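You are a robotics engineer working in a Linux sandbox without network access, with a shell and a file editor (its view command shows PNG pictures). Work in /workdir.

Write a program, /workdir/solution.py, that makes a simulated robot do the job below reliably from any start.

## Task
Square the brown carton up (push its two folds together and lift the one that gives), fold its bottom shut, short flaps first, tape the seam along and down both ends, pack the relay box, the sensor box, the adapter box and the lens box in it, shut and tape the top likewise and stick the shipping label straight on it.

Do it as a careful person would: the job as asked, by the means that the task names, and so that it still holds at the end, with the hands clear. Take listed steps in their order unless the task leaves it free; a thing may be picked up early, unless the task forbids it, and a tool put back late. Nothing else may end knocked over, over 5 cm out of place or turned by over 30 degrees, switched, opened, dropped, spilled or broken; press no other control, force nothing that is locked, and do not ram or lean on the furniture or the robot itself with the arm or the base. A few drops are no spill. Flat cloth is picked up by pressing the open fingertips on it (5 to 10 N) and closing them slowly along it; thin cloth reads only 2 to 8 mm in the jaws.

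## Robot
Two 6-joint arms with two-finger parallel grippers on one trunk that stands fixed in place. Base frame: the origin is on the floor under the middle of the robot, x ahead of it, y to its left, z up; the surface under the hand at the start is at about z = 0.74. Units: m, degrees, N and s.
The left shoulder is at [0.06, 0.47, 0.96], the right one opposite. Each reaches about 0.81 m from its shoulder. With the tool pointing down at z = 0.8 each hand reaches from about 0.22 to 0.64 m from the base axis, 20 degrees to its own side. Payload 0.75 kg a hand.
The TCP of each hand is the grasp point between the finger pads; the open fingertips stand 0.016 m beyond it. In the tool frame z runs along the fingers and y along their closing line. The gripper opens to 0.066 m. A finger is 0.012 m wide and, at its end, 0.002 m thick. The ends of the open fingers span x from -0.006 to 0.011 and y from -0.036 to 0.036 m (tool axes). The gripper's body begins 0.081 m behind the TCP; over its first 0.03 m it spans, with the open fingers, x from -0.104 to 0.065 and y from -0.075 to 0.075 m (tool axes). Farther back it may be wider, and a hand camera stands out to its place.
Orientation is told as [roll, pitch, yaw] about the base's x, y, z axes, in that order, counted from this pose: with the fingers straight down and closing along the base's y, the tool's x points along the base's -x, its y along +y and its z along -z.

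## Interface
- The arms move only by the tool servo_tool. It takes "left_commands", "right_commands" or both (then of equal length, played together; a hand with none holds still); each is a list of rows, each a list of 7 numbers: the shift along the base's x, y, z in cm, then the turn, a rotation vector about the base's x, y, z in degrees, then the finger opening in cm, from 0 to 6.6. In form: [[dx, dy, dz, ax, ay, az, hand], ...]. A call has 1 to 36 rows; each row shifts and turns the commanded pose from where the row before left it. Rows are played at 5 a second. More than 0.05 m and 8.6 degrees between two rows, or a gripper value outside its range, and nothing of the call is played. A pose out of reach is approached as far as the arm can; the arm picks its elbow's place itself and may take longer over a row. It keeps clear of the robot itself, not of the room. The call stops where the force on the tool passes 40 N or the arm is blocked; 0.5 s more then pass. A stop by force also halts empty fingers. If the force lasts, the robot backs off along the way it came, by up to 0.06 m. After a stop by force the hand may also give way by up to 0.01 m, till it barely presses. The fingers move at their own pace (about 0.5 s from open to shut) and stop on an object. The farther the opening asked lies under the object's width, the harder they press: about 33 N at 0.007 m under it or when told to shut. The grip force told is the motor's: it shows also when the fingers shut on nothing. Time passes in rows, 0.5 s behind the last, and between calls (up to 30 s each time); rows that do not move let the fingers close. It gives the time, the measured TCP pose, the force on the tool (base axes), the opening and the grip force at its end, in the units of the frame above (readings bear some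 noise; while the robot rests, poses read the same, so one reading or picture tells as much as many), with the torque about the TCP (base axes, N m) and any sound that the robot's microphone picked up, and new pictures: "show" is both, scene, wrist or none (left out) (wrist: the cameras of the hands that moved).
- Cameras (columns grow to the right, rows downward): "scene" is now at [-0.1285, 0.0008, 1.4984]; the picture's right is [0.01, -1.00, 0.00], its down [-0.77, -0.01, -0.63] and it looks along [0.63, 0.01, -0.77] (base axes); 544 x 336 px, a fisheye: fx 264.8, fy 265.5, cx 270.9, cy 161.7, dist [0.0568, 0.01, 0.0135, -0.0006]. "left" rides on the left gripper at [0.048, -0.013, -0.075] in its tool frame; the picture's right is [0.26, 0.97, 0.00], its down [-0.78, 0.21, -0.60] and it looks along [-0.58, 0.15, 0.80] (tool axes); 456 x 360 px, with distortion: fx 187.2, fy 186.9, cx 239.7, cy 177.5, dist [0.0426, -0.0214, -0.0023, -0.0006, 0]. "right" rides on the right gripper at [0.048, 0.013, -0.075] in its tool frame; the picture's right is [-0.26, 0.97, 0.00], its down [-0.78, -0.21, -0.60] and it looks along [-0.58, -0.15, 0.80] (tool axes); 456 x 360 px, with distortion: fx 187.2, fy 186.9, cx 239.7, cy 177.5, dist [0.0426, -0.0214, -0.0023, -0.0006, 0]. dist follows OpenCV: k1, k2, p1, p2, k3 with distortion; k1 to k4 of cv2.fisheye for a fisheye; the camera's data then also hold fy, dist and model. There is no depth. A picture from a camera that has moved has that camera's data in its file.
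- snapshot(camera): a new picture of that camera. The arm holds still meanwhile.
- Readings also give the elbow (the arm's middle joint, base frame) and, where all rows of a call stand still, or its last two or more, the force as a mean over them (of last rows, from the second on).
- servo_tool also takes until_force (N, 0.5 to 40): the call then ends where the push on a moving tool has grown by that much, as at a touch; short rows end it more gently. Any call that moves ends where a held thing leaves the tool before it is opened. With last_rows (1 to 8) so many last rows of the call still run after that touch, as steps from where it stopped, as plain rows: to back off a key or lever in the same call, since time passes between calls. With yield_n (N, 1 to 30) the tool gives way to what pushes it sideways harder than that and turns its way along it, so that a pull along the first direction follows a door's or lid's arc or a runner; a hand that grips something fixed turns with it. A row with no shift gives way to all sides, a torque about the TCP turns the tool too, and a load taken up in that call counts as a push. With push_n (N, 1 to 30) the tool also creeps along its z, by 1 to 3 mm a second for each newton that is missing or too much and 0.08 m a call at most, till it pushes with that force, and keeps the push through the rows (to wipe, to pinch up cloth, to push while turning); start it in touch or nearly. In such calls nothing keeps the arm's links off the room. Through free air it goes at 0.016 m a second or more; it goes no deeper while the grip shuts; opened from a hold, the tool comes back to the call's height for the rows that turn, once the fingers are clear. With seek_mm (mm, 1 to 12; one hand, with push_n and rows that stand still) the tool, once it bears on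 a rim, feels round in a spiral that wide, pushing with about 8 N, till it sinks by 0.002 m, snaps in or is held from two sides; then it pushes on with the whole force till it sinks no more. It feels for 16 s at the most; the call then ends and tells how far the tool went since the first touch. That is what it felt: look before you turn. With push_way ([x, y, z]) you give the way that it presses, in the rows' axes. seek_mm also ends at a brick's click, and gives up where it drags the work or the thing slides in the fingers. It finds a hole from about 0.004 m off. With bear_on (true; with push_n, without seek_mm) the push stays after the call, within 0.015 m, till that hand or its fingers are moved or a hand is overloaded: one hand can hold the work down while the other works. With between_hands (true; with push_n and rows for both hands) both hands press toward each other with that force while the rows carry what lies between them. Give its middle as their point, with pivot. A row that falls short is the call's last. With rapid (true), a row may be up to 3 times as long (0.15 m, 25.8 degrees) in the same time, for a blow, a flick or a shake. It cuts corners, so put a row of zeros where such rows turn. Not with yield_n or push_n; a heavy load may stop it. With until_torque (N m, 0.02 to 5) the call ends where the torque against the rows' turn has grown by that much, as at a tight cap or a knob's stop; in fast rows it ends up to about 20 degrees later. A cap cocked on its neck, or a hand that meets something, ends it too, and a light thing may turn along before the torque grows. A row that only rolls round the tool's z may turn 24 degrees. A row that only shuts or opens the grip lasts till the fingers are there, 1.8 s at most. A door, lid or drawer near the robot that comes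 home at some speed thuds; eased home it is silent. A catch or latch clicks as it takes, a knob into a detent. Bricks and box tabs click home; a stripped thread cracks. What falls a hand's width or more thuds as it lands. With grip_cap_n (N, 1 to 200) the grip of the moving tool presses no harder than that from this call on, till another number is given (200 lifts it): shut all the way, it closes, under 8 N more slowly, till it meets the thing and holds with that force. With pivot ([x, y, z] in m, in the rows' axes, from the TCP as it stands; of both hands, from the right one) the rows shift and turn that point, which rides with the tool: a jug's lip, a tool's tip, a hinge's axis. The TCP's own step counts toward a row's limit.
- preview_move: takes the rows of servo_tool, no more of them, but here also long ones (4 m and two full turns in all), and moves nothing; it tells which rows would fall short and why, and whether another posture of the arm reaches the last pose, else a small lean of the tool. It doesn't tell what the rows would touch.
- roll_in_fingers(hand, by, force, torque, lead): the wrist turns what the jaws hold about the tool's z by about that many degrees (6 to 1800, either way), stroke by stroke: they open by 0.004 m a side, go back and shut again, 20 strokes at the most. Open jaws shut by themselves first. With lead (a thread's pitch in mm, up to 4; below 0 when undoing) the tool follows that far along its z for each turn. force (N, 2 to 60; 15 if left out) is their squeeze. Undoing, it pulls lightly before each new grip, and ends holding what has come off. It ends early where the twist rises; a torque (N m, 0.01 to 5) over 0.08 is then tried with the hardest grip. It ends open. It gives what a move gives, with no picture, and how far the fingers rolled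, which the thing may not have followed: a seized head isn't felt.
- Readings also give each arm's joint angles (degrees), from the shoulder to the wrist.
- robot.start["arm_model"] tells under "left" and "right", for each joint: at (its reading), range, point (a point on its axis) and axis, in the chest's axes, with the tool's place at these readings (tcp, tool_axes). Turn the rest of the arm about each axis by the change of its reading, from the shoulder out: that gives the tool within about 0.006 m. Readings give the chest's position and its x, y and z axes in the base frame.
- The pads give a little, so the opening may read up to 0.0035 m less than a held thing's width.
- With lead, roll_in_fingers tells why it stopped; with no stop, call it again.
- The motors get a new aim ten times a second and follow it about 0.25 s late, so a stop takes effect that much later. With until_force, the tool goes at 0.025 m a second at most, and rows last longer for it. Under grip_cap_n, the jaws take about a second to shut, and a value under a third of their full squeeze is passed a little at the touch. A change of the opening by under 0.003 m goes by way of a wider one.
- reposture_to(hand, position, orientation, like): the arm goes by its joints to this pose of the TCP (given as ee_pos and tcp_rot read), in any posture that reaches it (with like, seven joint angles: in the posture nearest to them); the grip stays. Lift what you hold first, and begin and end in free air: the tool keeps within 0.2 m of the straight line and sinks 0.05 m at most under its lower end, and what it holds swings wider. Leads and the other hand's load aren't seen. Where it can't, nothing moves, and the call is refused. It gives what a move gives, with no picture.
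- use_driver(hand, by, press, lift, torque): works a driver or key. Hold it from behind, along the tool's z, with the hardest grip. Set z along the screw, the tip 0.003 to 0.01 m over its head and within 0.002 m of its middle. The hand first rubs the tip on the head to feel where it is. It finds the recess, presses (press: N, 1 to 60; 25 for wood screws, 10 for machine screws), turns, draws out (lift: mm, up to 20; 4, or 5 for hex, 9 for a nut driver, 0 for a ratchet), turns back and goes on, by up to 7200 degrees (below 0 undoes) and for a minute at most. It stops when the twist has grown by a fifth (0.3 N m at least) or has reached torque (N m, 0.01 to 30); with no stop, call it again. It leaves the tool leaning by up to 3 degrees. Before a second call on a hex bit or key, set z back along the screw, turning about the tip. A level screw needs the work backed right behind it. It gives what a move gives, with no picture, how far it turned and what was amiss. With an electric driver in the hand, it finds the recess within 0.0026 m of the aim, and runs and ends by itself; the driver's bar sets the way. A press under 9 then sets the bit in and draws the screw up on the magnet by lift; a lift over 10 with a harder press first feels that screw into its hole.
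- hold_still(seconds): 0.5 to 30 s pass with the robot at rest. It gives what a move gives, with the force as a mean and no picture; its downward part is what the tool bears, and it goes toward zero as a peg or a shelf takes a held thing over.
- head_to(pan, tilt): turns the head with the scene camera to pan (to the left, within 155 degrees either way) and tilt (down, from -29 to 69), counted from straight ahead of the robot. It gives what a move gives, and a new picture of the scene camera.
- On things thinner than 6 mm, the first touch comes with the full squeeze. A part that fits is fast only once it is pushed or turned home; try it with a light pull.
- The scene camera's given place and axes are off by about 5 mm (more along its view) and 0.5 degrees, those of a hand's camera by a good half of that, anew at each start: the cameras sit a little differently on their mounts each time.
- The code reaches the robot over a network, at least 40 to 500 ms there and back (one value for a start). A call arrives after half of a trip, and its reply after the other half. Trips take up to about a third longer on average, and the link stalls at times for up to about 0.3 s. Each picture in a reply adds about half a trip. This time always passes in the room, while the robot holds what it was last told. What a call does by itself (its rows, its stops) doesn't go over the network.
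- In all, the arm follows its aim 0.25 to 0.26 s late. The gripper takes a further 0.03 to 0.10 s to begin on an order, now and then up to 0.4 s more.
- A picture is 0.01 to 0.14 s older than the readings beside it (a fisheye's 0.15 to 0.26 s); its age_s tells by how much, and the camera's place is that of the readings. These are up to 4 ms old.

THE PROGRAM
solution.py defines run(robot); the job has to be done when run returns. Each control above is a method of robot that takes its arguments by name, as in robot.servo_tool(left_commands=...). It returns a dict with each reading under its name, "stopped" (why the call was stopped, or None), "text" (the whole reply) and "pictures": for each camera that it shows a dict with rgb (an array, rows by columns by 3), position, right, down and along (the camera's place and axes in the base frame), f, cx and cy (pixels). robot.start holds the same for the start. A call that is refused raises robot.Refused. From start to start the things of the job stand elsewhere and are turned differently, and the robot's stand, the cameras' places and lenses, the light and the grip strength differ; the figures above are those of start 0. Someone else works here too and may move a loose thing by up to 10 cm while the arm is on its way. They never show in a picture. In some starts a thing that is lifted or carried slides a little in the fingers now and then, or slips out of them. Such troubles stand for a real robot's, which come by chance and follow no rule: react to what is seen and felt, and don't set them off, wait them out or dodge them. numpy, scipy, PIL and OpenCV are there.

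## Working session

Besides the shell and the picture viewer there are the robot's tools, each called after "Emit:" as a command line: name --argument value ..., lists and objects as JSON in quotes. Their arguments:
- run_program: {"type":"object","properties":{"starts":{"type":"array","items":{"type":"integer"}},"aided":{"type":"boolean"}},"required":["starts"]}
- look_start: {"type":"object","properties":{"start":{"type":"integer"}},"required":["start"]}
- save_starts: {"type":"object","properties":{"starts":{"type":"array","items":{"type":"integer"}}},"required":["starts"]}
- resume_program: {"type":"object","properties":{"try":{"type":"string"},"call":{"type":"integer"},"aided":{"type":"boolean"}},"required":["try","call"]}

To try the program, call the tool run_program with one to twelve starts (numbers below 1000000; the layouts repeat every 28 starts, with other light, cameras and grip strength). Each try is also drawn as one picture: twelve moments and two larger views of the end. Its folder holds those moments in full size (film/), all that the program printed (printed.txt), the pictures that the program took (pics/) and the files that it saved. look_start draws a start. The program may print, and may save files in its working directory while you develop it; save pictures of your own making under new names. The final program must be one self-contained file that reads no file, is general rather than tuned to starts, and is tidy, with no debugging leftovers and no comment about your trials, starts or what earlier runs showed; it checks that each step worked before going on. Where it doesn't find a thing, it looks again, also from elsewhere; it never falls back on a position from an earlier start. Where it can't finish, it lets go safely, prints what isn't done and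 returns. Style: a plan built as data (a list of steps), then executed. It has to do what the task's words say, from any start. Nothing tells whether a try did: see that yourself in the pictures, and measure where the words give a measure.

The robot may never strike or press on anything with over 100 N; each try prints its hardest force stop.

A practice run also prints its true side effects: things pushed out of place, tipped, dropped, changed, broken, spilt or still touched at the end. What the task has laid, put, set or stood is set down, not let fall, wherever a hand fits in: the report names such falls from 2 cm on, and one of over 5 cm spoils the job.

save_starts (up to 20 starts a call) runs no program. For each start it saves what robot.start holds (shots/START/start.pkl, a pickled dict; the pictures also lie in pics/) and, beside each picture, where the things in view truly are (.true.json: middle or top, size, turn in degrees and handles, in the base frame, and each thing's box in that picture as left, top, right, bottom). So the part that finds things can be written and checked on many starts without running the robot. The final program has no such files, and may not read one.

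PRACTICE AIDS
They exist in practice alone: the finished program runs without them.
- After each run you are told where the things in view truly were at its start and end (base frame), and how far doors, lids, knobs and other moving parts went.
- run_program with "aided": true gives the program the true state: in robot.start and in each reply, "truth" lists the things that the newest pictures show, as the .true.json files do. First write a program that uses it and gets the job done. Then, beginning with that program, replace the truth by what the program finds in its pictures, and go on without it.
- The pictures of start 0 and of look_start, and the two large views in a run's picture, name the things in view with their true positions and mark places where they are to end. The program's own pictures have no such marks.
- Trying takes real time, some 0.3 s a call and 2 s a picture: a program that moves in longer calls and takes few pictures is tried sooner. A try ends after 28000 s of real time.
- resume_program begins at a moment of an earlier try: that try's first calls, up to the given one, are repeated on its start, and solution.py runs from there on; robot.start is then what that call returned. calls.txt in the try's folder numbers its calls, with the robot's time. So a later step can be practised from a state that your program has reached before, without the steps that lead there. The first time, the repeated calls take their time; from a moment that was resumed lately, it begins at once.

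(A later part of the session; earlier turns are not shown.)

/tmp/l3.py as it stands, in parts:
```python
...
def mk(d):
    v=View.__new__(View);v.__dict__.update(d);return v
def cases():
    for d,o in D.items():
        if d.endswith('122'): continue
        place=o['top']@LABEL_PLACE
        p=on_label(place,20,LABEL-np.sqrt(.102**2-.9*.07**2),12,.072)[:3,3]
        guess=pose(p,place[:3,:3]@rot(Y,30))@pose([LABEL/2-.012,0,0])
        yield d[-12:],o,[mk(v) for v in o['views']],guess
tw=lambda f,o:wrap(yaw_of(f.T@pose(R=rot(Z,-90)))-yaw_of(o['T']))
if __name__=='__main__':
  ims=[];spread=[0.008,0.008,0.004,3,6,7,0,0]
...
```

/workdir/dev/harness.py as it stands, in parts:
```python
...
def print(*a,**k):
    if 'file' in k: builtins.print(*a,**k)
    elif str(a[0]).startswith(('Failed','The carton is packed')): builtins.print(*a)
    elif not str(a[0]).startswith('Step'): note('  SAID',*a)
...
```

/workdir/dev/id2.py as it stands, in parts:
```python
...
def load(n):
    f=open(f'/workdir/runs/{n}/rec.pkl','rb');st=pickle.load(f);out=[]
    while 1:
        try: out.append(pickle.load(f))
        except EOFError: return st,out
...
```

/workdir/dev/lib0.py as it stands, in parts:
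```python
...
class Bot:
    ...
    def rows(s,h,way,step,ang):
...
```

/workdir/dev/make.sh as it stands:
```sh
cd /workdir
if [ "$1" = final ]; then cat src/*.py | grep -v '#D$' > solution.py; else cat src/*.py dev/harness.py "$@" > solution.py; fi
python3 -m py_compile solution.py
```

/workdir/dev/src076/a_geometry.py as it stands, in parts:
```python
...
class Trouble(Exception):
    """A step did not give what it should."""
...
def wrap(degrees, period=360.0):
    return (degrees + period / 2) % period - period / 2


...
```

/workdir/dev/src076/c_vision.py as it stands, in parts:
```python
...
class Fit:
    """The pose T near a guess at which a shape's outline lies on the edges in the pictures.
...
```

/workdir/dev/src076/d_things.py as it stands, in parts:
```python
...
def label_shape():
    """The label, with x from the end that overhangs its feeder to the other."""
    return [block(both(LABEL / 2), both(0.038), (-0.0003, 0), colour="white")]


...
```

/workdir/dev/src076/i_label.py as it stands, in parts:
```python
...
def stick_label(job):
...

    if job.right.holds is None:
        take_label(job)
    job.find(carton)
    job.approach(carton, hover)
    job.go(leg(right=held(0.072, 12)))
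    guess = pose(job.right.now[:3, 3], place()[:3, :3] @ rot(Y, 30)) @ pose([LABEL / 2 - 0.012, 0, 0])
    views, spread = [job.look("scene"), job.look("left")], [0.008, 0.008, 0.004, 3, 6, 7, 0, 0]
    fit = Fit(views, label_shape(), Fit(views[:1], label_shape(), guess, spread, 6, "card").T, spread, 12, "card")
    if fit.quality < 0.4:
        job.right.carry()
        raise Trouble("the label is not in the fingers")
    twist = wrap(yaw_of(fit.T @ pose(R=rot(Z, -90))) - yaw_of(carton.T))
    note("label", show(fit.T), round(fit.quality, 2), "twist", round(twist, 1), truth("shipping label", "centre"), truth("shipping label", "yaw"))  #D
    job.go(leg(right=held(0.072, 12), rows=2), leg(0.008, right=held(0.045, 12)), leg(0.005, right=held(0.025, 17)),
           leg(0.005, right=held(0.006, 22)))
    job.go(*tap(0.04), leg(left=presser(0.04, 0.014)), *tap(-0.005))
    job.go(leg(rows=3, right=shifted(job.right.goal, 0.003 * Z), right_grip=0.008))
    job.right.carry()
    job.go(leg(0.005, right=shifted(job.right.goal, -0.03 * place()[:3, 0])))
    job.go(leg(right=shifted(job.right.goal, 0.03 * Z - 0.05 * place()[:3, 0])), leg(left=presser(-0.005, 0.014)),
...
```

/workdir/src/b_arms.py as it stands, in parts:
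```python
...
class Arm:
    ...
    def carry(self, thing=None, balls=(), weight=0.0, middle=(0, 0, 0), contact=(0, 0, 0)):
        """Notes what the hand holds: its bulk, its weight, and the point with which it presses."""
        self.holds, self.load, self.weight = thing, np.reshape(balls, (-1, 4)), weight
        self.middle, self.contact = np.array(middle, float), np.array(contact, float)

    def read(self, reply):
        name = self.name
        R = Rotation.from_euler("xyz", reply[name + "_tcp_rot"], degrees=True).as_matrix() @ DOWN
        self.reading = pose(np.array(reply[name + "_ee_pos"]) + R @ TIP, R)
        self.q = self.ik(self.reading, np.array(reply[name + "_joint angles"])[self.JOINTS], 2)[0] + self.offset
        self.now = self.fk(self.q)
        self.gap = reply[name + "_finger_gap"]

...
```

View /workdir/view/a.png

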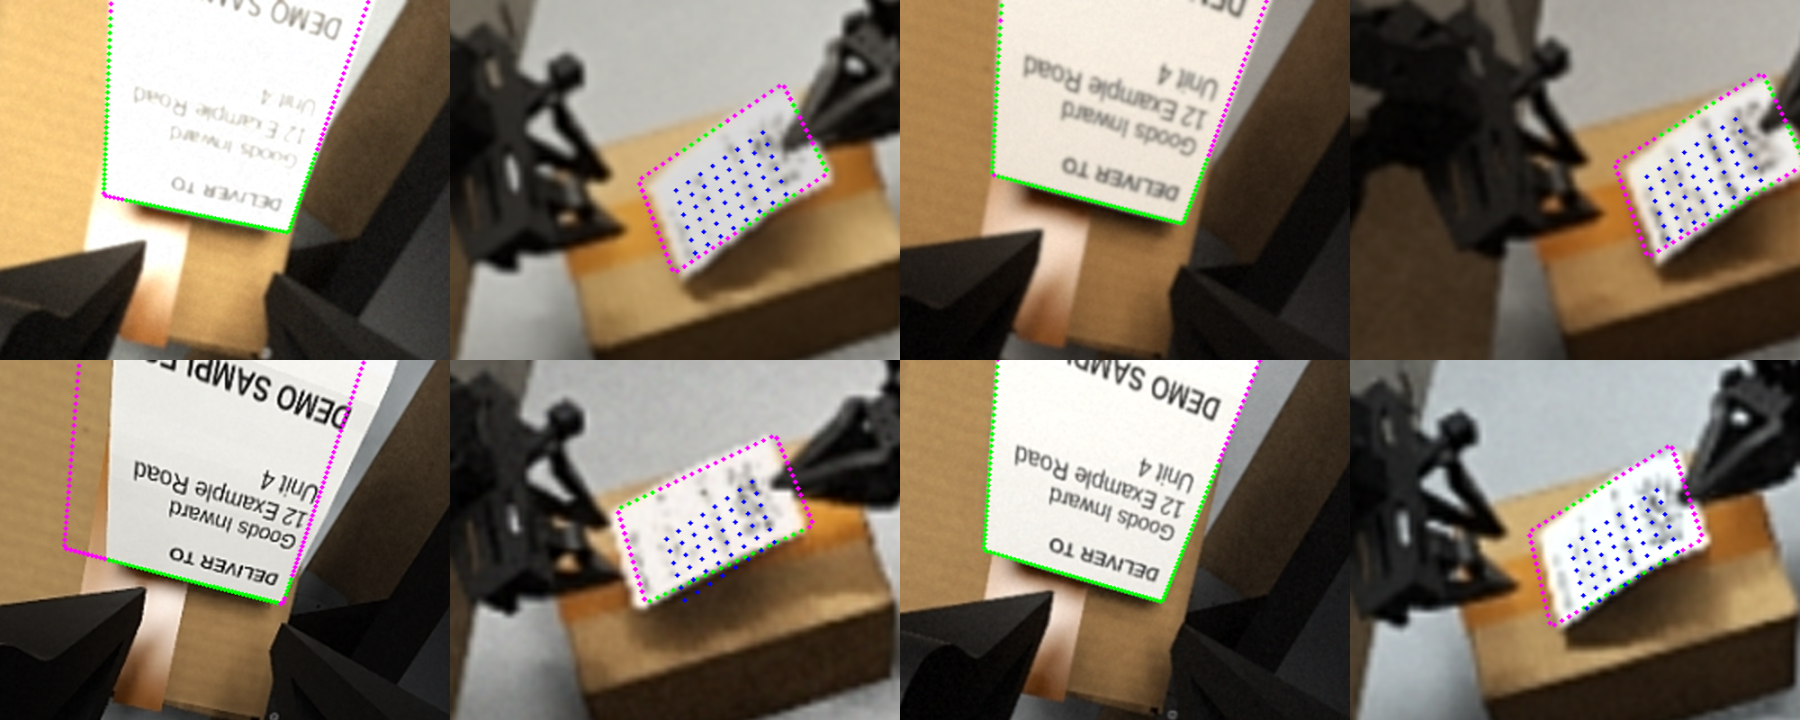

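```bash
cd /workdir && cat > /tmp/l4.py <<'E'
exec(open('/tmp/l3.py').read().split("if __name__")[0])
spread=[0.008,0.008,0.004,3,6,7,0,0]
for d,o,views,guess in cases():
    r=Fit(views[:1],label_shape(),guess,spread,6,'card')
    fits=[r]+[Fit(views,label_shape(),r.T,spread,k,'card') for k in (12,24,32)]
    b=max(fits[:3],key=lambda f:f.count*f.quality)
    e=Fit([mk(o['before'])],label_shape(),guess,spread,6,'card')
    print(d,' | '.join('q%.2f n%3d tw%5.1f'%(f.quality,f.count,tw(f,o)) for f in fits),' best',fits.index(b),'none %.2f'%e.quality)
E
python3 /tmp/l4.py; cat src/g_tape.py
```

```text
074_start103 q0.83 n 72 tw  2.2 | q0.60 n126 tw  2.2 | q0.60 n127 tw  2.2 | q0.60 n126 tw  2.2  best 2 none 0.00
074_start112 q0.93 n 83 tw  0.6 | q0.65 n127 tw -0.2 | q0.66 n130 tw -0.2 | q0.66 n130 tw -0.2  best 2 none 0.00
074_start113 q0.92 n 79 tw  0.8 | q0.73 n149 tw  1.2 | q0.73 n149 tw  1.3 | q0.72 n148 tw  1.3  best 1 none 0.00
074_start114 q0.71 n 57 tw  1.7 | q0.63 n140 tw  1.4 | q0.62 n137 tw  1.4 | q0.64 n141 tw  1.4  best 1 none 0.00
074_start115 q0.78 n 57 tw  0.3 | q0.89 n178 tw  1.0 | q0.89 n178 tw  1.0 | q0.89 n178 tw  1.0  best 1 none 0.00
074_start116 q0.77 n 67 tw  2.3 | q0.47 n125 tw  2.2 | q0.54 n102 tw  1.2 | q0.53 n102 tw  1.2  best 1 none 0.00
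074_start117 q0.97 n 84 tw  0.9 | q0.80 n172 tw  1.1 | q0.80 n173 tw  1.1 | q0.80 n173 tw  1.1  best 2 none 0.00
074_start118 q0.93 n 79 tw -0.1 | q0.84 n168 tw -0.0 | q0.84 n169 tw -0.0 | q0.84 n169 tw -0.0  best 2 none 0.00
074_start119 q0.87 n 62 tw -1.8 | q0.65 n131 tw -2.4 | q0.65 n131 tw -2.4 | q0.64 n130 tw -2.4  best 1 none 0.00
074_start120 q0.82 n 58 tw -0.6 | q0.63 n136 tw -0.7 | q0.63 n135 tw -0.8 | q0.63 n135 tw -0.7  best 1 none 0.00
074_start121 q0.94 n 80 tw  0.6 | q0.69 n135 tw  0.4 | q0.69 n136 tw  0.5 | q0.69 n135 tw  0.4  best 2 none 0.00
076_start100 q0.97 n 84 tw  0.8 | q0.93 n201 tw  1.4 | q0.93 n200 tw  1.4 | q0.93 n201 tw  1.4  best 1 none 0.00
076_start101 q0.76 n 66 tw  3.9 | q0.58 n125 tw  3.9 | q0.58 n124 tw  3.9 | q0.58 n124 tw  3.9  best 1 none 0.00
076_start123 q0.94 n 83 tw -1.5 | q0.79 n166 tw -1.8 | q0.83 n168 tw -1.8 | q0.79 n166 tw -1.8  best 2 none 0.00
076_start124 q0.83 n 74 tw  1.4 | q0.63 n131 tw  1.2 | q0.63 n131 tw  1.2 | q0.63 n131 tw  1.2  best 1 none 0.00
076_start125 q0.80 n 63 tw  0.3 | q0.73 n155 tw  0.4 | q0.72 n153 tw  0.4 | q0.73 n155 tw  0.5  best 1 none 0.00
076_start130 q0.91 n 81 tw  2.7 | q0.85 n183 tw  2.4 | q0.86 n185 tw  2.4 | q0.86 n186 tw  2.4  best 2 none 0.00
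076_start141 q0.87 n 77 tw  0.7 | q0.65 n131 tw  0.6 | q0.64 n130 tw  0.6 | q0.65 n131 tw  0.6  best 1 none 0.00
076_start142 q0.79 n 69 tw  0.9 | q0.39 n 99 tw  1.3 | q0.52 n110 tw  0.4 | q0.52 n110 tw  0.4  best 2 none 0.00
076_start145 q0.75 n 55 tw -1.4 | q0.66 n137 tw -0.6 | q0.67 n137 tw -0.7 | q0.66 n136 tw -0.6  best 2 none 0.00
076_start150 q0.68 n 52 tw  2.0 | q0.77 n164 tw  2.8 | q0.77 n164 tw  2.8 | q0.78 n166 tw  2.8  best 1 none 0.00
/076_start98 q0.88 n 77 tw  0.5 | q0.65 n136 tw  0.8 | q0.65 n137 tw  0.8 | q0.65 n136 tw  0.8  best 2 none 0.00
/076_start99 q0.83 n 62 tw  0.7 | q0.71 n146 tw  0.7 | q0.71 n147 tw  0.7 | q0.71 n146 tw  0.7  best 2 none 0.00
# ---------------------------------------------------------------- the tape gun

GUN_WEIGHT = 2.8
GUN_BALLS = np.array([[-0.005, 0.005, 0, 0.028], [-0.045, 0.02, 0, 0.035], [-0.1055, 0.06, 0, 0.056],
                      [-0.27, 0.033, 0, 0.025]])


def on_handle(pitch, x=-0.181, z=-0.016):
    """The pose of the right hand on the gun's handle."""
    return pose([x, 0.032, z], rot(Y, -pitch) @ rot(Z, 180) @ DOWN)


HANGING = on_handle(100, -0.275, -0.008)


def on_its_nose(place, angle, pitch=None, **grip):
    """The same where the gun has been raised by an angle about its nose, pivoting between the fingertips."""
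    raised = turned(place, at(place, [0.012, 0, -0.029]), place[:3, 1], angle)
    return raised @ on_handle(5 + angle if pitch is None else pitch, **grip)


def hold_gun(job, grip, weight=GUN_WEIGHT):
    """Notes the pose of the hand on the gun."""
    job.gun_grip, job.gun_lie, gun = grip, None, inv(grip)
    balls = np.c_[at(gun, GUN_BALLS[:, :3]), GUN_BALLS[:, 3]]
    job.right.carry(job.gun, balls, weight, at(gun, [-0.11, 0.04, 0]), gun[:3, 3])


def has_gun(job):
    return job.right.holds is job.gun and 0.017 < job.right.gap < 0.028


def grip_pitch(job):
    return np.degrees(np.arctan2(job.gun_grip[0, 2], job.gun_grip[0, 0]))


def check_gun(job):
    """Looks how the gun sits in the fingers. If that is not seen, it is taken to hang by its handle's end."""
    expect(has_gun(job), "the tape gun is not in the fingers")
    view, spread = job.look("right"), [0.01, 0.0015, 0.006, 1.5, 4, 1.5, 0, 0]
    usual = pose([-0.181, 0.033, -0.012], on_handle(51)[:3, :3])
    fits = [Fit([view], gun_shape(), job.right.now @ inv(grip), spread, 30, None, grip[:3, 3])
            for grip in (usual, job.gun_grip)]
    best = max(fits, key=lambda fit: fit.count)
    held(job, best)  #D
    hold_gun(job, inv(best.T) @ job.right.now if best.quality > 0.4 else HANGING)
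    expect(best.quality > 0.4, "the tape gun does not sit in the fingers as it should")


def gun_rests(job, T, lie):
    """Notes where and how the gun rests. Standing on its edge, it is free to rock on its roll."""
    gun, job.gun_lie = job.gun, lie
    gun.T, gun.shape = T, gun_shape(lie)
    gun.spread, gun.behind = (on_table(), "light") if lie[2, 2] ** 2 > 0.5 else ([0.02, 0.02, 0, 0, 8, 10, 0, 0], None)


def find_gun(job):
    """Looks where the gun is, and how it lies if it has left the hand without being laid down."""
    if job.gun_lie is None:
        centres = job.gun_place, level(*job.right.now[:2, 3] + [0, 0.08], 90, job.gun_place[2, 3])
        job.park("right")
        view, fits = job.look("scene"), []
        for T, lie in itertools.product(centres, (FLAT, ON_BACK, NOSE_DOWN, NOSE_UP)):
            gun_rests(job, T, lie)
            fits.append((locate(view, job.gun.shape, T, 0.2, 180, job.gun.spread), lie))
        note("  lies", [(show(f.T), round(float(f.quality), 2), f.count) for f, _ in fits], truth("red tape gun", "centre"))  #D
        fit, lie = max(fits, key=lambda entry: entry[0].count * entry[0].quality)
        gun_rests(job, fit.T, lie)
    try:
        return job.find(job.gun)
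    except Trouble:
        job.gun_lie = FLAT if job.gun_place is None else None
        raise


def within_roll(arm, T):
    """The gun's pose, turned about its handle as far as it takes for the wrist to come round to it."""
    places = [turned(T, at(T, on_handle(0)[:3, 3]), Z, angle) for angle in range(0, -16, -3)]
    return next((U for U in places if max(arm.posture(on_its_nose(U, angle))[1] for angle in (0, 47)) < 0.001), T)


def raise_gun(job, x=-0.181, roll=0):
    """Grips the handle lightly and raises the gun on its nose, till the handle's end bears on the gripper."""
    def hand(T, share, up=0.0):
        return shifted(on_its_nose(T, 45 * share, 5 + 50 * share, x=x) @ pose(R=rot(Z, roll)), up * Z)

    def hover(T):
        job.travel("right", hand(T if roll else within_roll(arm, T), 0, 0.055), grip=0.045)

    arm = job.right
    place = job.approach(job.gun, hover)
    place = place if roll else within_roll(arm, place)
    job.go(leg(right=hand(place, 0, 0.05)), leg(0.02, right=hand(place, 0)), leg(rows=4, right_grip=0.019))
    note("  light gap", job.right.gap, job.readings["right_gripper_force"])  #D
    expect(0.02 < arm.gap < 0.028, "the tape gun's handle was missed")
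    squeeze = job.readings["right_gripper_force"]
    if squeeze > 14:
        job.go(leg(rows=4, right_grip=arm.gap - (arm.gap - 0.019) * 11 / squeeze))
        note("  eased", job.right.gap, job.readings["right_gripper_force"])  #D
    job.gun_place = place if job.gun_place is None else job.gun_place
    grip = HANGING if roll else on_handle(52)
    hold_gun(job, grip, GUN_WEIGHT / 2)
    job.go(*[leg(0.02, right=hand(place, share)) for share in np.linspace(0, 1, 8)[1:]], leg(rows=3, right_grip=0))
    hold_gun(job, grip)
    job.lift(0.1, "right")


def tip_gun_over(job):
    """Takes a gun that stands on its edge by the handle, from above, and lays it over on its proper side."""
    arm, lie = job.right, job.gun_lie
    place = level(0.42, job.gun_place[1, 3] + 0.1, 10, job.gun_place[2, 3])
    tipped = turned(place, at(place, [0, -0.027, -0.029]), place[:3, 0], 62)

    def grasp(T):
        grasps = [pose(at(lie, [-0.195, 0.042, -0.004]), rot(Z, turn) @ DOWN) for turn in (0, 180)]
        return min(grasps, key=lambda G: max(abs(arm.posture(U @ G)[0][-1]) for U in (T, tipped)))

    def hover(T):
        job.travel("right", within_reach(arm, shifted(T @ grasp(T), 0.11 * Z)), grip=OPEN)

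    T = job.approach(job.gun, hover, "scene", "right")
    start, end = T @ grasp(T), tipped @ grasp(T)
    job.go(leg(right=shifted(start, 0.06 * Z)), leg(0.015, right=start), leg(rows=5, right_grip=0))
    note("  tip grip", arm.gap)  #D
    expect(0.024 < arm.gap < 0.05, "the tape gun's handle was missed")
    hold_gun(job, inv(T @ lie) @ start)
    job.lift(0.08, "right")
    job.travel("right", shifted(end, 0.08 * Z))
    with contextlib.suppress(Stopped):
        job.go(leg(right=shifted(end, 0.02 * Z)), leg(0.006, right=end))
    arm.carry()
    job.go(leg(rows=4, right_grip=OPEN), leg(0.02, right=end @ pose(-0.07 * Z)), leg(right=shifted(end, 0.16 * Z)))


def flip_gun(job):
    """Lifts a gun that lies on its back by its handle's end, and lays it down the other way."""
    raise_gun(job, HANGING[0, 3], 180)
    lay_gun_down(job)


def take_gun(job):
    """Takes the gun up; one that has fallen on its back or on its edge is first turned over."""
    job.right.carry()
    find_gun(job)
    if job.gun_lie is not FLAT:
        (flip_gun if job.gun_lie is ON_BACK else tip_gun_over)(job)
        find_gun(job)
    expect(job.gun_lie is FLAT, "the tape gun does not lie on its proper side")
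    raise_gun(job)
    check_gun(job)


def lay_gun_down(job):
    """Sets the gun's nose down where it came from and lowers the handle, which pivots between the fingertips."""
    def raised(turn, up=0.0):
        x, _, z = job.gun_grip[:3, 3]
        angle = turn * min(1, 62 / steepest)
        return shifted(on_its_nose(job.gun_place, angle, 5 + turn, x=x - 0.004, z=z), up * Z)

    steepest = 47
    job.travel("right", raised(steepest, 0.1))
    with contextlib.suppress(Trouble):
        check_gun(job)
    expect(has_gun(job), "the tape gun is not in the fingers")
    steepest = max(grip_pitch(job) - 4, 10)
    job.go(leg(right=raised(steepest, 0.06)), leg(right=raised(steepest, 0.02)), leg(0.006, right=raised(steepest)))
    job.right.weight /= 2
    job.go(*[leg(right=raised(turn)) for turn in np.linspace(steepest, 0, 8)[1:]])
    job.right.carry()
    gun_rests(job, job.gun_place, FLAT)
    job.go(leg(rows=3, right_grip=0.045), leg(right=raised(0, 0.1)))


def put_gun_back(job):
    def in_place():
        job.right.carry()
        if job.gun_lie is FLAT:
            job.park("right")
        middle = pose([-0.14, 0.05, 0])
        return near(find_gun(job) @ middle, job.gun_place @ middle, 0.03, 18) and job.gun_lie is FLAT

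    if not has_gun(job):
        if in_place():
            return
        take_gun(job)
    lay_gun_down(job)
    expect(in_place(), "the tape gun does not lie in its place")


def ready_gun(job):
    """Has the gun sit well in the right hand, by a new grip if need be."""
    def sits_well():
        return grip_pitch(job) > 43 and -0.2 < job.gun_grip[0, 3] and job.gun_grip[2, 3] < -0.002

    for _ in range(3):
        if not has_gun(job):
            take_gun(job)
        if sits_well():
            return
        note("REGRIP")  #D
        lay_gun_down(job)
    raise Trouble("the tape gun does not sit in the fingers as it should")


def gun_over(y, z, lean):
    """The gun with its roller at a point over the seam, its handle leaning back to the right."""
    return pose([0, y, z], rot(X, lean) @ np.column_stack([-Z, -Y, -X]))


def lay_strip(job):
    """Lays tape up the carton's right end and along the seam, and cuts it beyond the left end.

    Tells whether the strip is in one piece.
    """
    carton, wall = job.carton, -HALF_LENGTH - 0.012
    ready_gun(job)

    def roller(y, z, lean, inward=0.0, down=0.0, brace=None, **more):
        top = carton.top
        if brace is not None:
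            more.update(left_push=-brace * Z - 0.3 * inward * top[:3, 1])
        return leg(right=top @ gun_over(y, z, lean) @ job.gun_grip, right_push=inward * top[:3, 1] - down * Z, **more)

    def hover(_):
        if job.left.holds is None:
            job.travel("left", over_seam(carton, 0.078, 0.06), grip=OPEN)
        job.travel("right", carton.top @ gun_over(-0.19, 0.02, 40) @ job.gun_grip)

    job.approach(carton, hover)
    if job.left.holds is None:
        steady(job, 0.078)
    job.go(roller(-0.17, -0.02, 52), roller(-0.145, -0.036, 60))
    check_gun(job)
    job.go(roller(-0.135, -0.038, 60, brace=14), roller(wall, -0.038, 60, step=0.007))
    probe(job, "wall")  #D
    stuck = job.heard("rip")
    low = -0.038 - np.clip(at(inv(carton.top) @ job.right.now, job.right.contact)[2] + 0.045, 0, 0.006)
    job.go(roller(wall - 0.002, low, 60, brace=14, rows=2), roller(wall, low, 60, brace=14, rows=2))
    probe(job, "low")  #D
    stuck = stuck or job.heard("rip")
    for z, force in ((low, 7), (low, 9), (low + 0.004, 10), (-0.029, 11), (-0.024, 12)):
        job.go(roller(wall, z, 60, force, brace=14, rows=3))
        probe(job, "press")  #D
        stuck = stuck or job.heard("rip")
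        if stuck:
            break
    expect(stuck, "the tape does not take on the carton's end")
    job.go(roller(wall, z, 60, force + 1, rows=2), roller(wall, -0.002, 63, force + 1, step=0.005),
           roller(wall, 0.021, 57, force - 2, step=0.005), roller(-0.115, 0.029, 50, rows=2),
           roller(-0.108, 0.028, 3, brace=10, rows=3))
    unbroken = not job.heard("snap")
    check_gun(job)
    job.go(roller(-0.102, 0.014, 0, rows=3), roller(-0.102, 0.013, 0, down=5.5, rows=3),
           roller(-0.03, 0.013, 0, down=5.5, step=0.012), roller(0, 0.013, 2, down=5.5, step=0.012))
    probe(job, "middle")  #D
    expect(job.heard("rip"), "no tape runs off along the seam")
    unbroken = unbroken and not job.heard("snap")
    job.left.carry()
    job.go(leg(left=shifted(job.left.goal, 0.03 * Z + 0.02 * Y)))
    job.travel("left", pose([0.29, 0.26, carton.top[2, 3] + 0.05], axes([0.1, -0.55, -0.83], y=X)))
    for force in (5, 7, 9):
        job.go(roller(0.085, 0.013, 14, down=force, step=0.015), roller(0.106, 0.013, 16, down=force, step=0.007),
               roller(0.107, 0.013, 16, down=force, rows=2), roller(0.118, 0.013, 20, step=0.006),
               roller(0.145, 0.013, 20, step=0.01))
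        job.go(roller(0.15, -0.016, 18, step=0.006))
        if not job.heard("snap"):
            job.go(roller(0.149, -0.03, 14, step=0.004))
        if job.heard("snap"):
            break
        note("NOT CUT")  #D
        job.go(roller(0.15, 0.025, 16), roller(0.08, 0.022, 14))
    expect(job.heard("snap"), "the tape is not cut")
    job.go(roller(0.165, 0, 18), roller(0.16, 0.05, 25), roller(-0.16, 0.06, 20))
    return unbroken


def check_tape(job):
    """Looks at the seam and at the right end, where the tape is of a stronger brown than the card beside it."""
    def taped(view, points):
        on, beside = ([np.mean([sample(view.saturation, view.project(at(top, points + x * X))) for x in xs], 0)
                       for xs in ((-0.01, 0, 0.01), (-0.05, -0.042, 0.042, 0.05))])
        note("  tape", (100 * (on - np.median(beside))).round().astype(int).tolist(), round(float(np.median(beside)), 2))  #D
        return np.all(on > np.median(beside) + 0.06)

    job.find(job.carton)
    top = job.carton.top
    expect(taped(job.look("scene"), np.linspace(-0.095 * Y, 0.095 * Y, 15)), "the tape leaves a part of the seam bare")
    end = -HALF_LENGTH * Y
    eye, target = at(top, end + [[-0.02, -0.15, 0.09], [0.03, 0, -0.04]])
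    job.travel("right", eye_pose("right", eye, target, 0), grip=OPEN)
    expect(taped(job.look("right"), end - np.linspace(0.01 * Z, 0.042 * Z, 5)), "the tape does not run down the end")


def tape_seam(job):
    """Lays a strip, and up to two more over it if it snaps on the way; then looks whether all is covered."""
    for _ in range(3):
        if lay_strip(job):
            break
        print("The tape has snapped on the way.")
    expect(attempt(job, put_gun_back), "the tape gun cannot be put back")
    check_tape(job)


def spin(job, quarter, place):
    """Turns the carton a quarter round to the left, with the fingertips at two opposite corners.

    The first quarter takes the seam from across the robot to along it, the second one takes it on to across.
    """
    carton = job.carton
    half = (HALF_WIDTH, HALF_LENGTH) if quarter == 1 else (HALF_LENGTH, HALF_WIDTH)
    goal = job.place(*place, carton.top[2, 3])

    def start():
        yaw = wrap(yaw_of(carton.T) - 90 * (quarter - 1) - 60, 180) + 60
        return level(*carton.T[:2, 3], yaw, carton.top[2, 3])

    def hands(share, gap, z=-0.03):
        T = between(start(), goal, share)
        s = np.clip((yaw_of(T) - 12) / 90, 0, 1)
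        leans = {"left": rot(X, 25 * s - 35) @ rot(Y, 8 + 17 * s), "right": rot(X, 30 * s - 32) @ rot(Y, 12 + 18 * s)}
        return {hand: T @ pose(R=rot(Z, 90 - 90 * side)) @ pose([half[0] + gap, half[1] - 0.028, z], leans[hand])
                @ pose([0.0085, 0, 0], axes(-Z, x=X)) for hand, side in SIDE.items()}

    def hover(_):
        for hand in HANDS:
            job.travel(hand, hands(0, 0.02, 0.05)[hand], grip=0)

    job.find(carton)
    job.approach(carton, hover)
    steps = int(max(20, yaw_of(goal) - yaw_of(start())) / 5)
    job.go(leg(**hands(0, 0.02)), leg(0.008, **hands(0, 0.003)))
    job.insist(*[leg(**hands(share, 0)) for share in np.linspace(0, 1, steps + 1)[1:]])
    job.go(leg(0.01, **hands(1, 0.02)), leg(**hands(1, 0.02, 0.05)))
    carton.T = job.place(*place[:2], place[2] - 3 - 90 * (quarter - 1))
    job.park(*HANDS)
    job.find(carton)
    expect(near(start(), goal, 0.03, 12), "the carton did not turn")
```

```bash
cd /workdir && python3 - <<'E'
p='src/i_label.py';s=open(p).read()
old=s[s.index('    fit = Fit(views, label_shape(), Fit(views[:1]'):s.index('    twist = wrap(')]
new='''    fits = [Fit(views[:1], label_shape(), guess, spread, 6, "card")]
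    fits += [Fit(views, label_shape(), fits[0].T, spread, reach, "card") for reach in (12, 24)]
    if max(fit.quality for fit in fits) < 0.3:
        job.right.carry()
        raise Trouble("the label is not in the fingers")
    fit = max(fits, key=lambda fit: fit.count * fit.quality)
'''
s=s.replace(old,new);open(p,'w').write(s)
E
diff dev/src076/i_label.py src/i_label.py
cat > /tmp/tp.py <<'E'
import sys,glob,json,cv2,numpy as np
run=sys.argv[1];rows=[]
for d in sorted(glob.glob(f'/workdir/runs/{run}_start*'),key=lambda d:int(d.split('start')[-1])):
    ims=[]
    for f in sorted(glob.glob(d+'/pics/*_right.png')):
        j=json.load(open(f[:-4]+'.json'));p=j['position']
        if int(f.split('/')[-1][:3])>60 and .91<p[2]<.96 and -.36<p[1]<-.22 and .3<p[0]<.48 and .2<j['along'][1] and abs(j['right'][2])<.45:
            im=cv2.imread(f);ims.append((f,im))
    print(d[-8:],[f.split('/')[-1][:3] for f,_ in ims])
    ims=[cv2.resize(im,None,fx=.5,fy=.5,interpolation=cv2.INTER_AREA) for _,im in ims][-4:]
    ims+=[np.zeros((180,228,3),np.uint8)]*(4-len(ims))
    r=np.hstack(ims);cv2.putText(r,d.split('start')[-1],(5,25),0,.9,(0,0,255),2);rows.append(r)
rows+=[rows[0]*0]*(-len(rows)%2)
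cv2.imwrite('/workdir/view/a.png',np.vstack([np.hstack(rows[i:i+2]) for i in range(0,len(rows),2)]))
E
python3 /tmp/tp.py 076
```

```text
89,90c89,91
<     fit = Fit(views, label_shape(), Fit(views[:1], label_shape(), guess, spread, 6, "card").T, spread, 12, "card")
<     if fit.quality < 0.4:
---
>     fits = [Fit(views[:1], label_shape(), guess, spread, 6, "card")]
>     fits += [Fit(views, label_shape(), fits[0].T, spread, reach, "card") for reach in (12, 24)]
>     if max(fit.quality for fit in fits) < 0.3:
92a94
>     fit = max(fits, key=lambda fit: fit.count * fit.quality)
_start98 []
_start99 []
start100 []
start101 []
start123 []
start124 []
start125 []
start130 []
start141 []
start142 []
start145 []
start150 []
```

View /workdir/view/a.png

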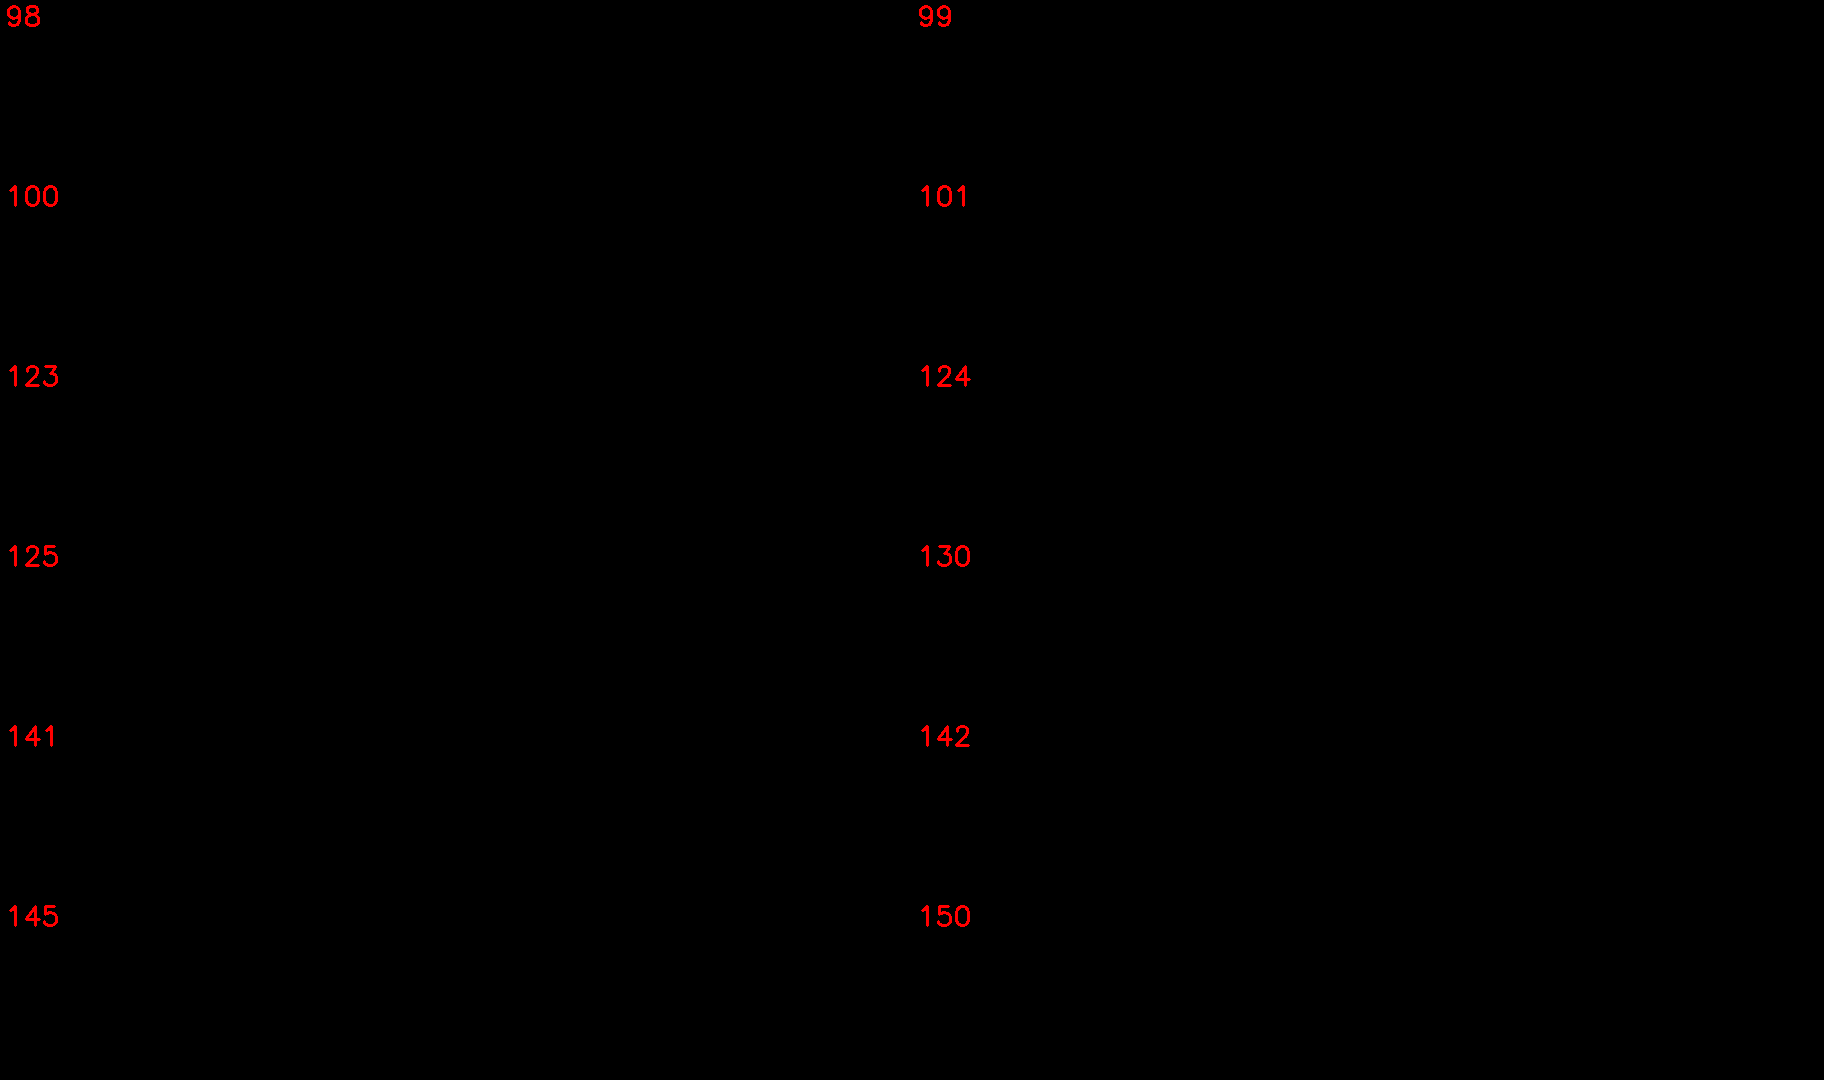

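```bash
cd /workdir && sed -i "s/ and abs(j\['right'\]\[2\])<.45//; s/.3<p\[0\]<.48/.3<p[0]<.5/" /tmp/tp.py && python3 /tmp/tp.py 076; for f in $(ls runs/076_start98/pics/*_right.json | tail -8); do echo $f $(cut -c1-170 $f); done
```

```text
_start98 ['359', '416']
_start99 ['370', '428']
start100 ['364', '435']
start101 ['374', '432']
start123 ['363', '465']
start124 ['389', '445']
start125 ['391', '449']
start130 ['372', '430']
start141 ['359', '416']
start142 ['368', '426']
start145 ['361', '419']
start150 ['365', '423']
runs/076_start98/pics/340_right.json {"position": [0.3144, -0.1784, 1.0977], "right": [-0.1796, 0.9737, 0.1404], "down": [0.2858, -0.085, 0.9545], "along": [0.9413, 0.2116, -0.263], "f": 187.2, "cx": 239.7,
runs/076_start98/pics/349_right.json {"position": [0.5367, -0.3339, 1.0898], "right": [-0.0924, -0.9957, -0.0005], "down": [-0.8479, 0.0784, 0.5244], "along": [-0.522, 0.0489, -0.8515], "f": 187.2, "cx": 239
runs/076_start98/pics/359_right.json {"position": [0.4056, -0.2722, 0.9312], "right": [0.1234, 0.6941, 0.7092], "down": [0.9764, -0.2128, 0.0384], "along": [0.1776, 0.6877, -0.704], "f": 187.2, "cx": 239.7,
runs/076_start98/pics/386_right.json {"position": [0.5273, -0.3399, 1.0819], "right": [-0.0879, -0.9959, -0.0188], "down": [-0.8873, 0.0696, 0.4558], "along": [-0.4527, 0.0568, -0.8899], "f": 187.2, "cx": 23
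runs/076_start98/pics/392_right.json {"position": [0.4093, -0.3951, 0.8961], "right": [-0.0378, 0.4173, 0.908], "down": [0.5409, -0.7554, 0.3697], "along": [0.8403, 0.5052, -0.1972], "f": 187.2, "cx": 239.7,
runs/076_start98/pics/397_right.json {"position": [0.3452, -0.2041, 1.0931], "right": [-0.2139, 0.9674, 0.136], "down": [0.2781, -0.0732, 0.9578], "along": [0.9365, 0.2427, -0.2534], "f": 187.2, "cx": 239.7,
runs/076_start98/pics/406_right.json {"position": [0.5394, -0.333, 1.0874], "right": [-0.0878, -0.9961, 0.0003], "down": [-0.8463, 0.0748, 0.5274], "along": [-0.5254, 0.0461, -0.8496], "f": 187.2, "cx": 239.
runs/076_start98/pics/416_right.json {"position": [0.439, -0.2962, 0.9307], "right": [0.1235, 0.7024, 0.701], "down": [0.9793, -0.2003, 0.0281], "along": [0.1601, 0.6831, -0.7126], "f": 187.2, "cx": 239.7, "
```

View /workdir/view/a.png

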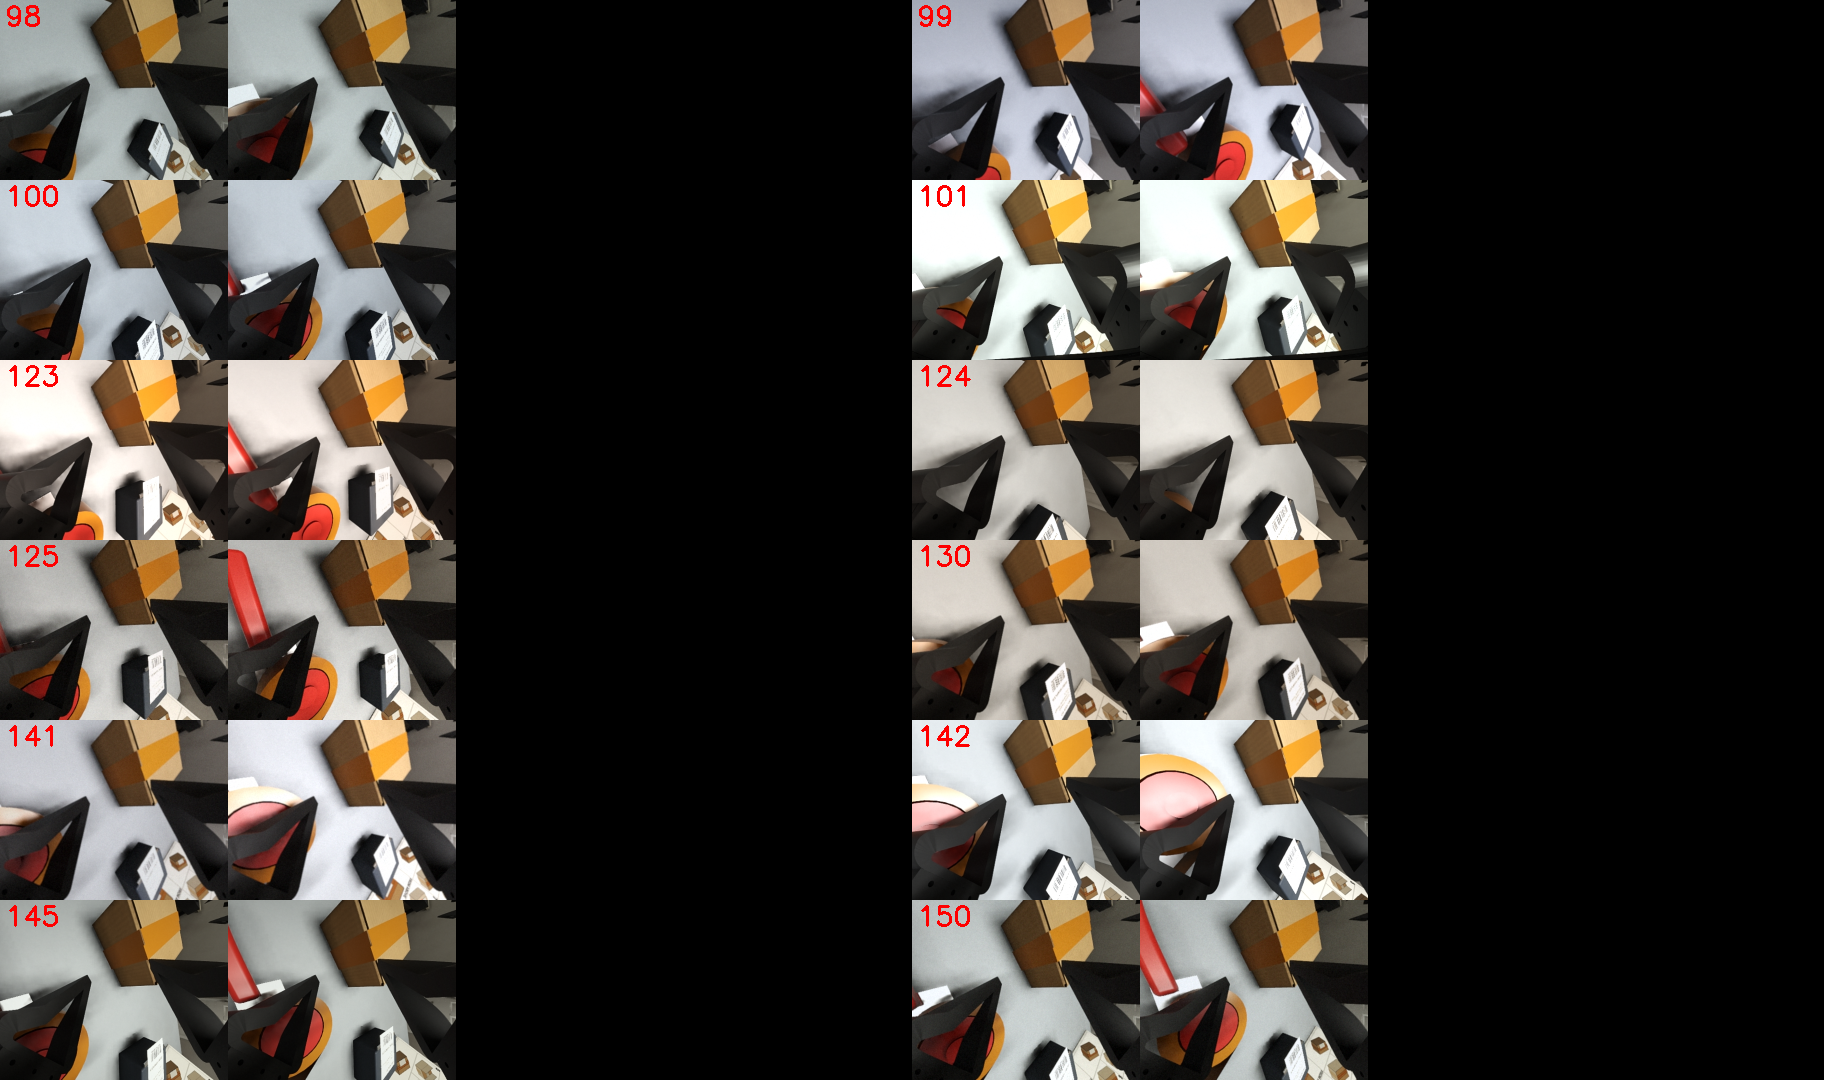

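```bash
cd /workdir && sed -i "s/.91<p\[2\]<.96/.91<p[2]<1.04 and abs(j['right'][2]-.7)<.08 and j['along'][2]<-.6/; s/cv2.resize(im,None,fx=.5,fy=.5,interpolation=cv2.INTER_AREA)/im[:180,150:378]/" /tmp/tp.py && python3 /tmp/tp.py 076; sh dev/make.sh final; diff solution.py dev/solution076.py; awk 'length>120' solution.py | wc -l
```

```text
_start98 ['156', '214', '359', '416']
_start99 ['167', '225', '370', '428']
start100 ['158', '218', '364', '435']
start101 ['158', '218', '374', '432']
start123 ['157', '217', '363', '465']
start124 ['165', '224', '389', '445']
start125 ['157', '246', '391', '449']
start130 ['162', '221', '372', '430']
start141 ['156', '214', '359', '416']
start142 ['162', '222', '368', '426']
start145 ['156', '215', '361', '419']
start150 ['161', '219', '365', '423']
2009,2011c2009,2010
<     fits = [Fit(views[:1], label_shape(), guess, spread, 6, "card")]
<     fits += [Fit(views, label_shape(), fits[0].T, spread, reach, "card") for reach in (12, 24)]
<     if max(fit.quality for fit in fits) < 0.3:
---
>     fit = Fit(views, label_shape(), Fit(views[:1], label_shape(), guess, spread, 6, "card").T, spread, 12, "card")
>     if fit.quality < 0.4:
2014d2012
<     fit = max(fits, key=lambda fit: fit.count * fit.quality)
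0
```

View /workdir/view/a.png

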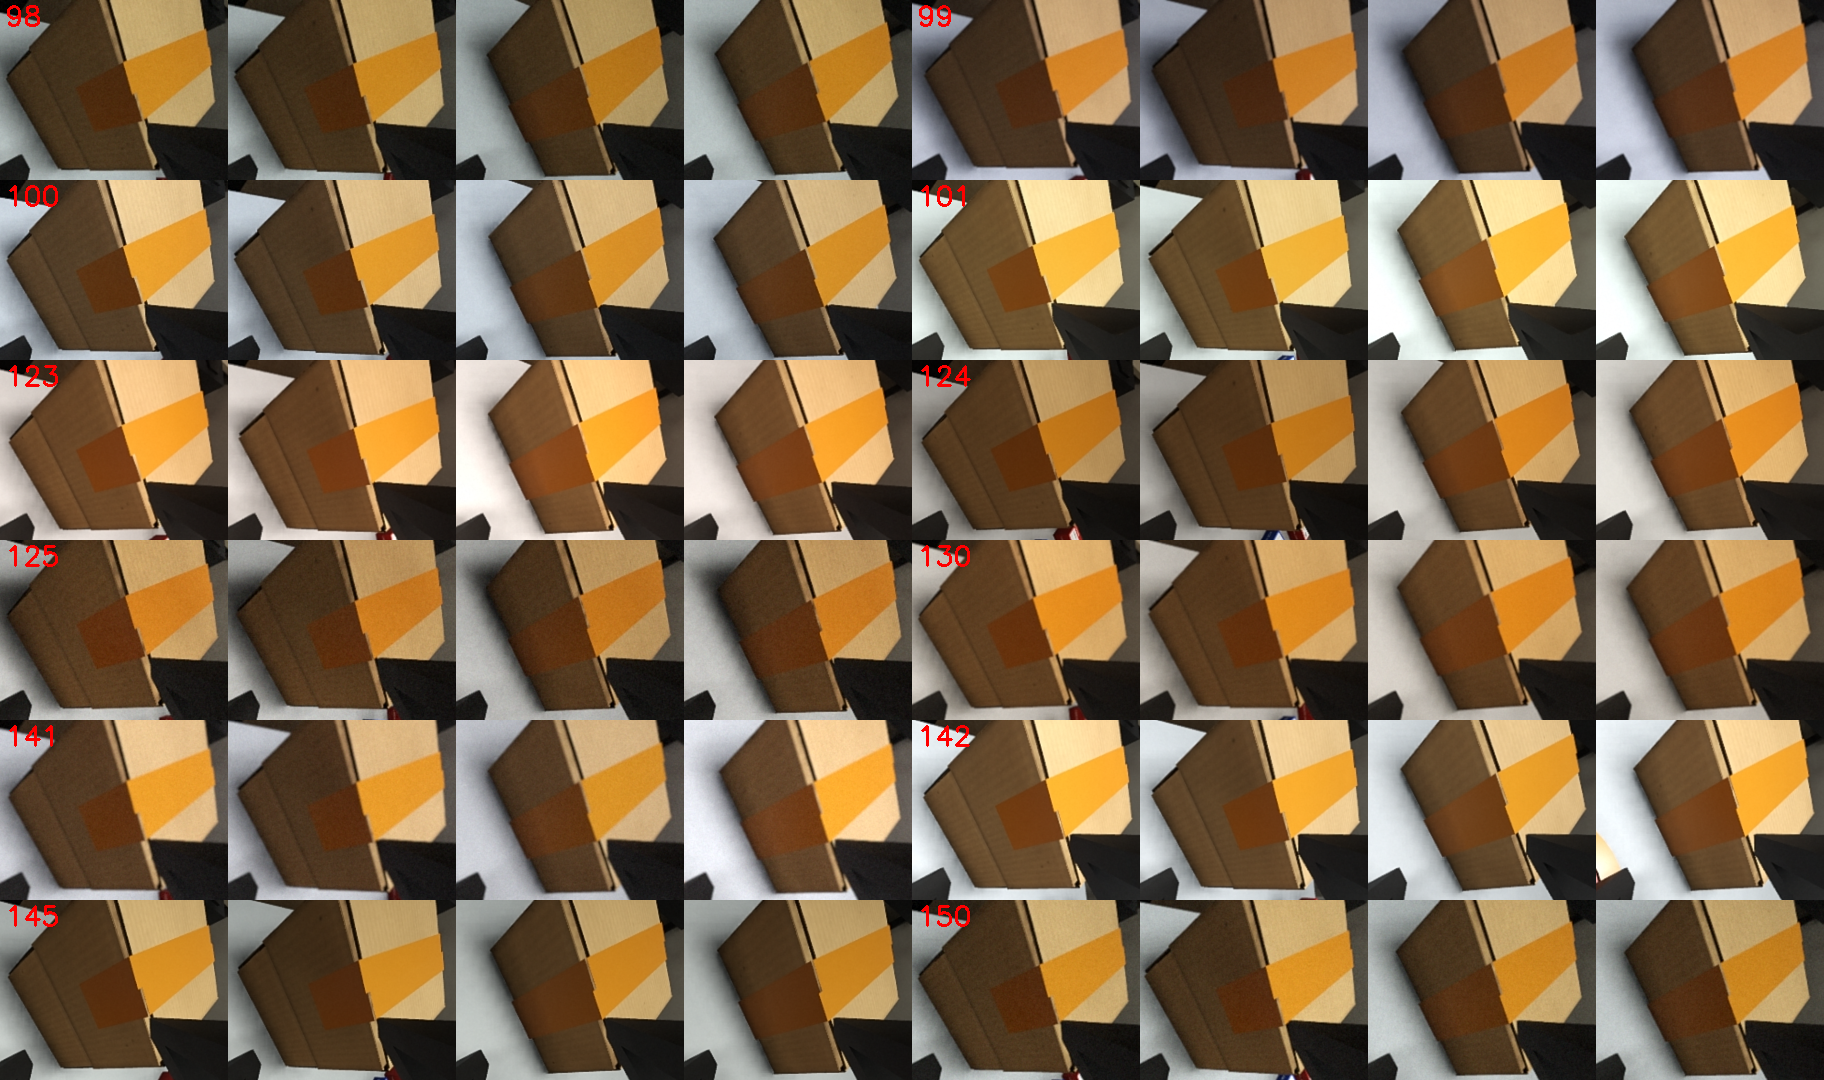

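```bash
cd /workdir && cp -r src dev/src077 && cp solution.py dev/solution077.py && python3 -c "import solution; print(len(solution.PLAN))" && ls runs | grep -E "start(170|171|172|18[7-9]|19[0-5])$"
```

```text
30
```

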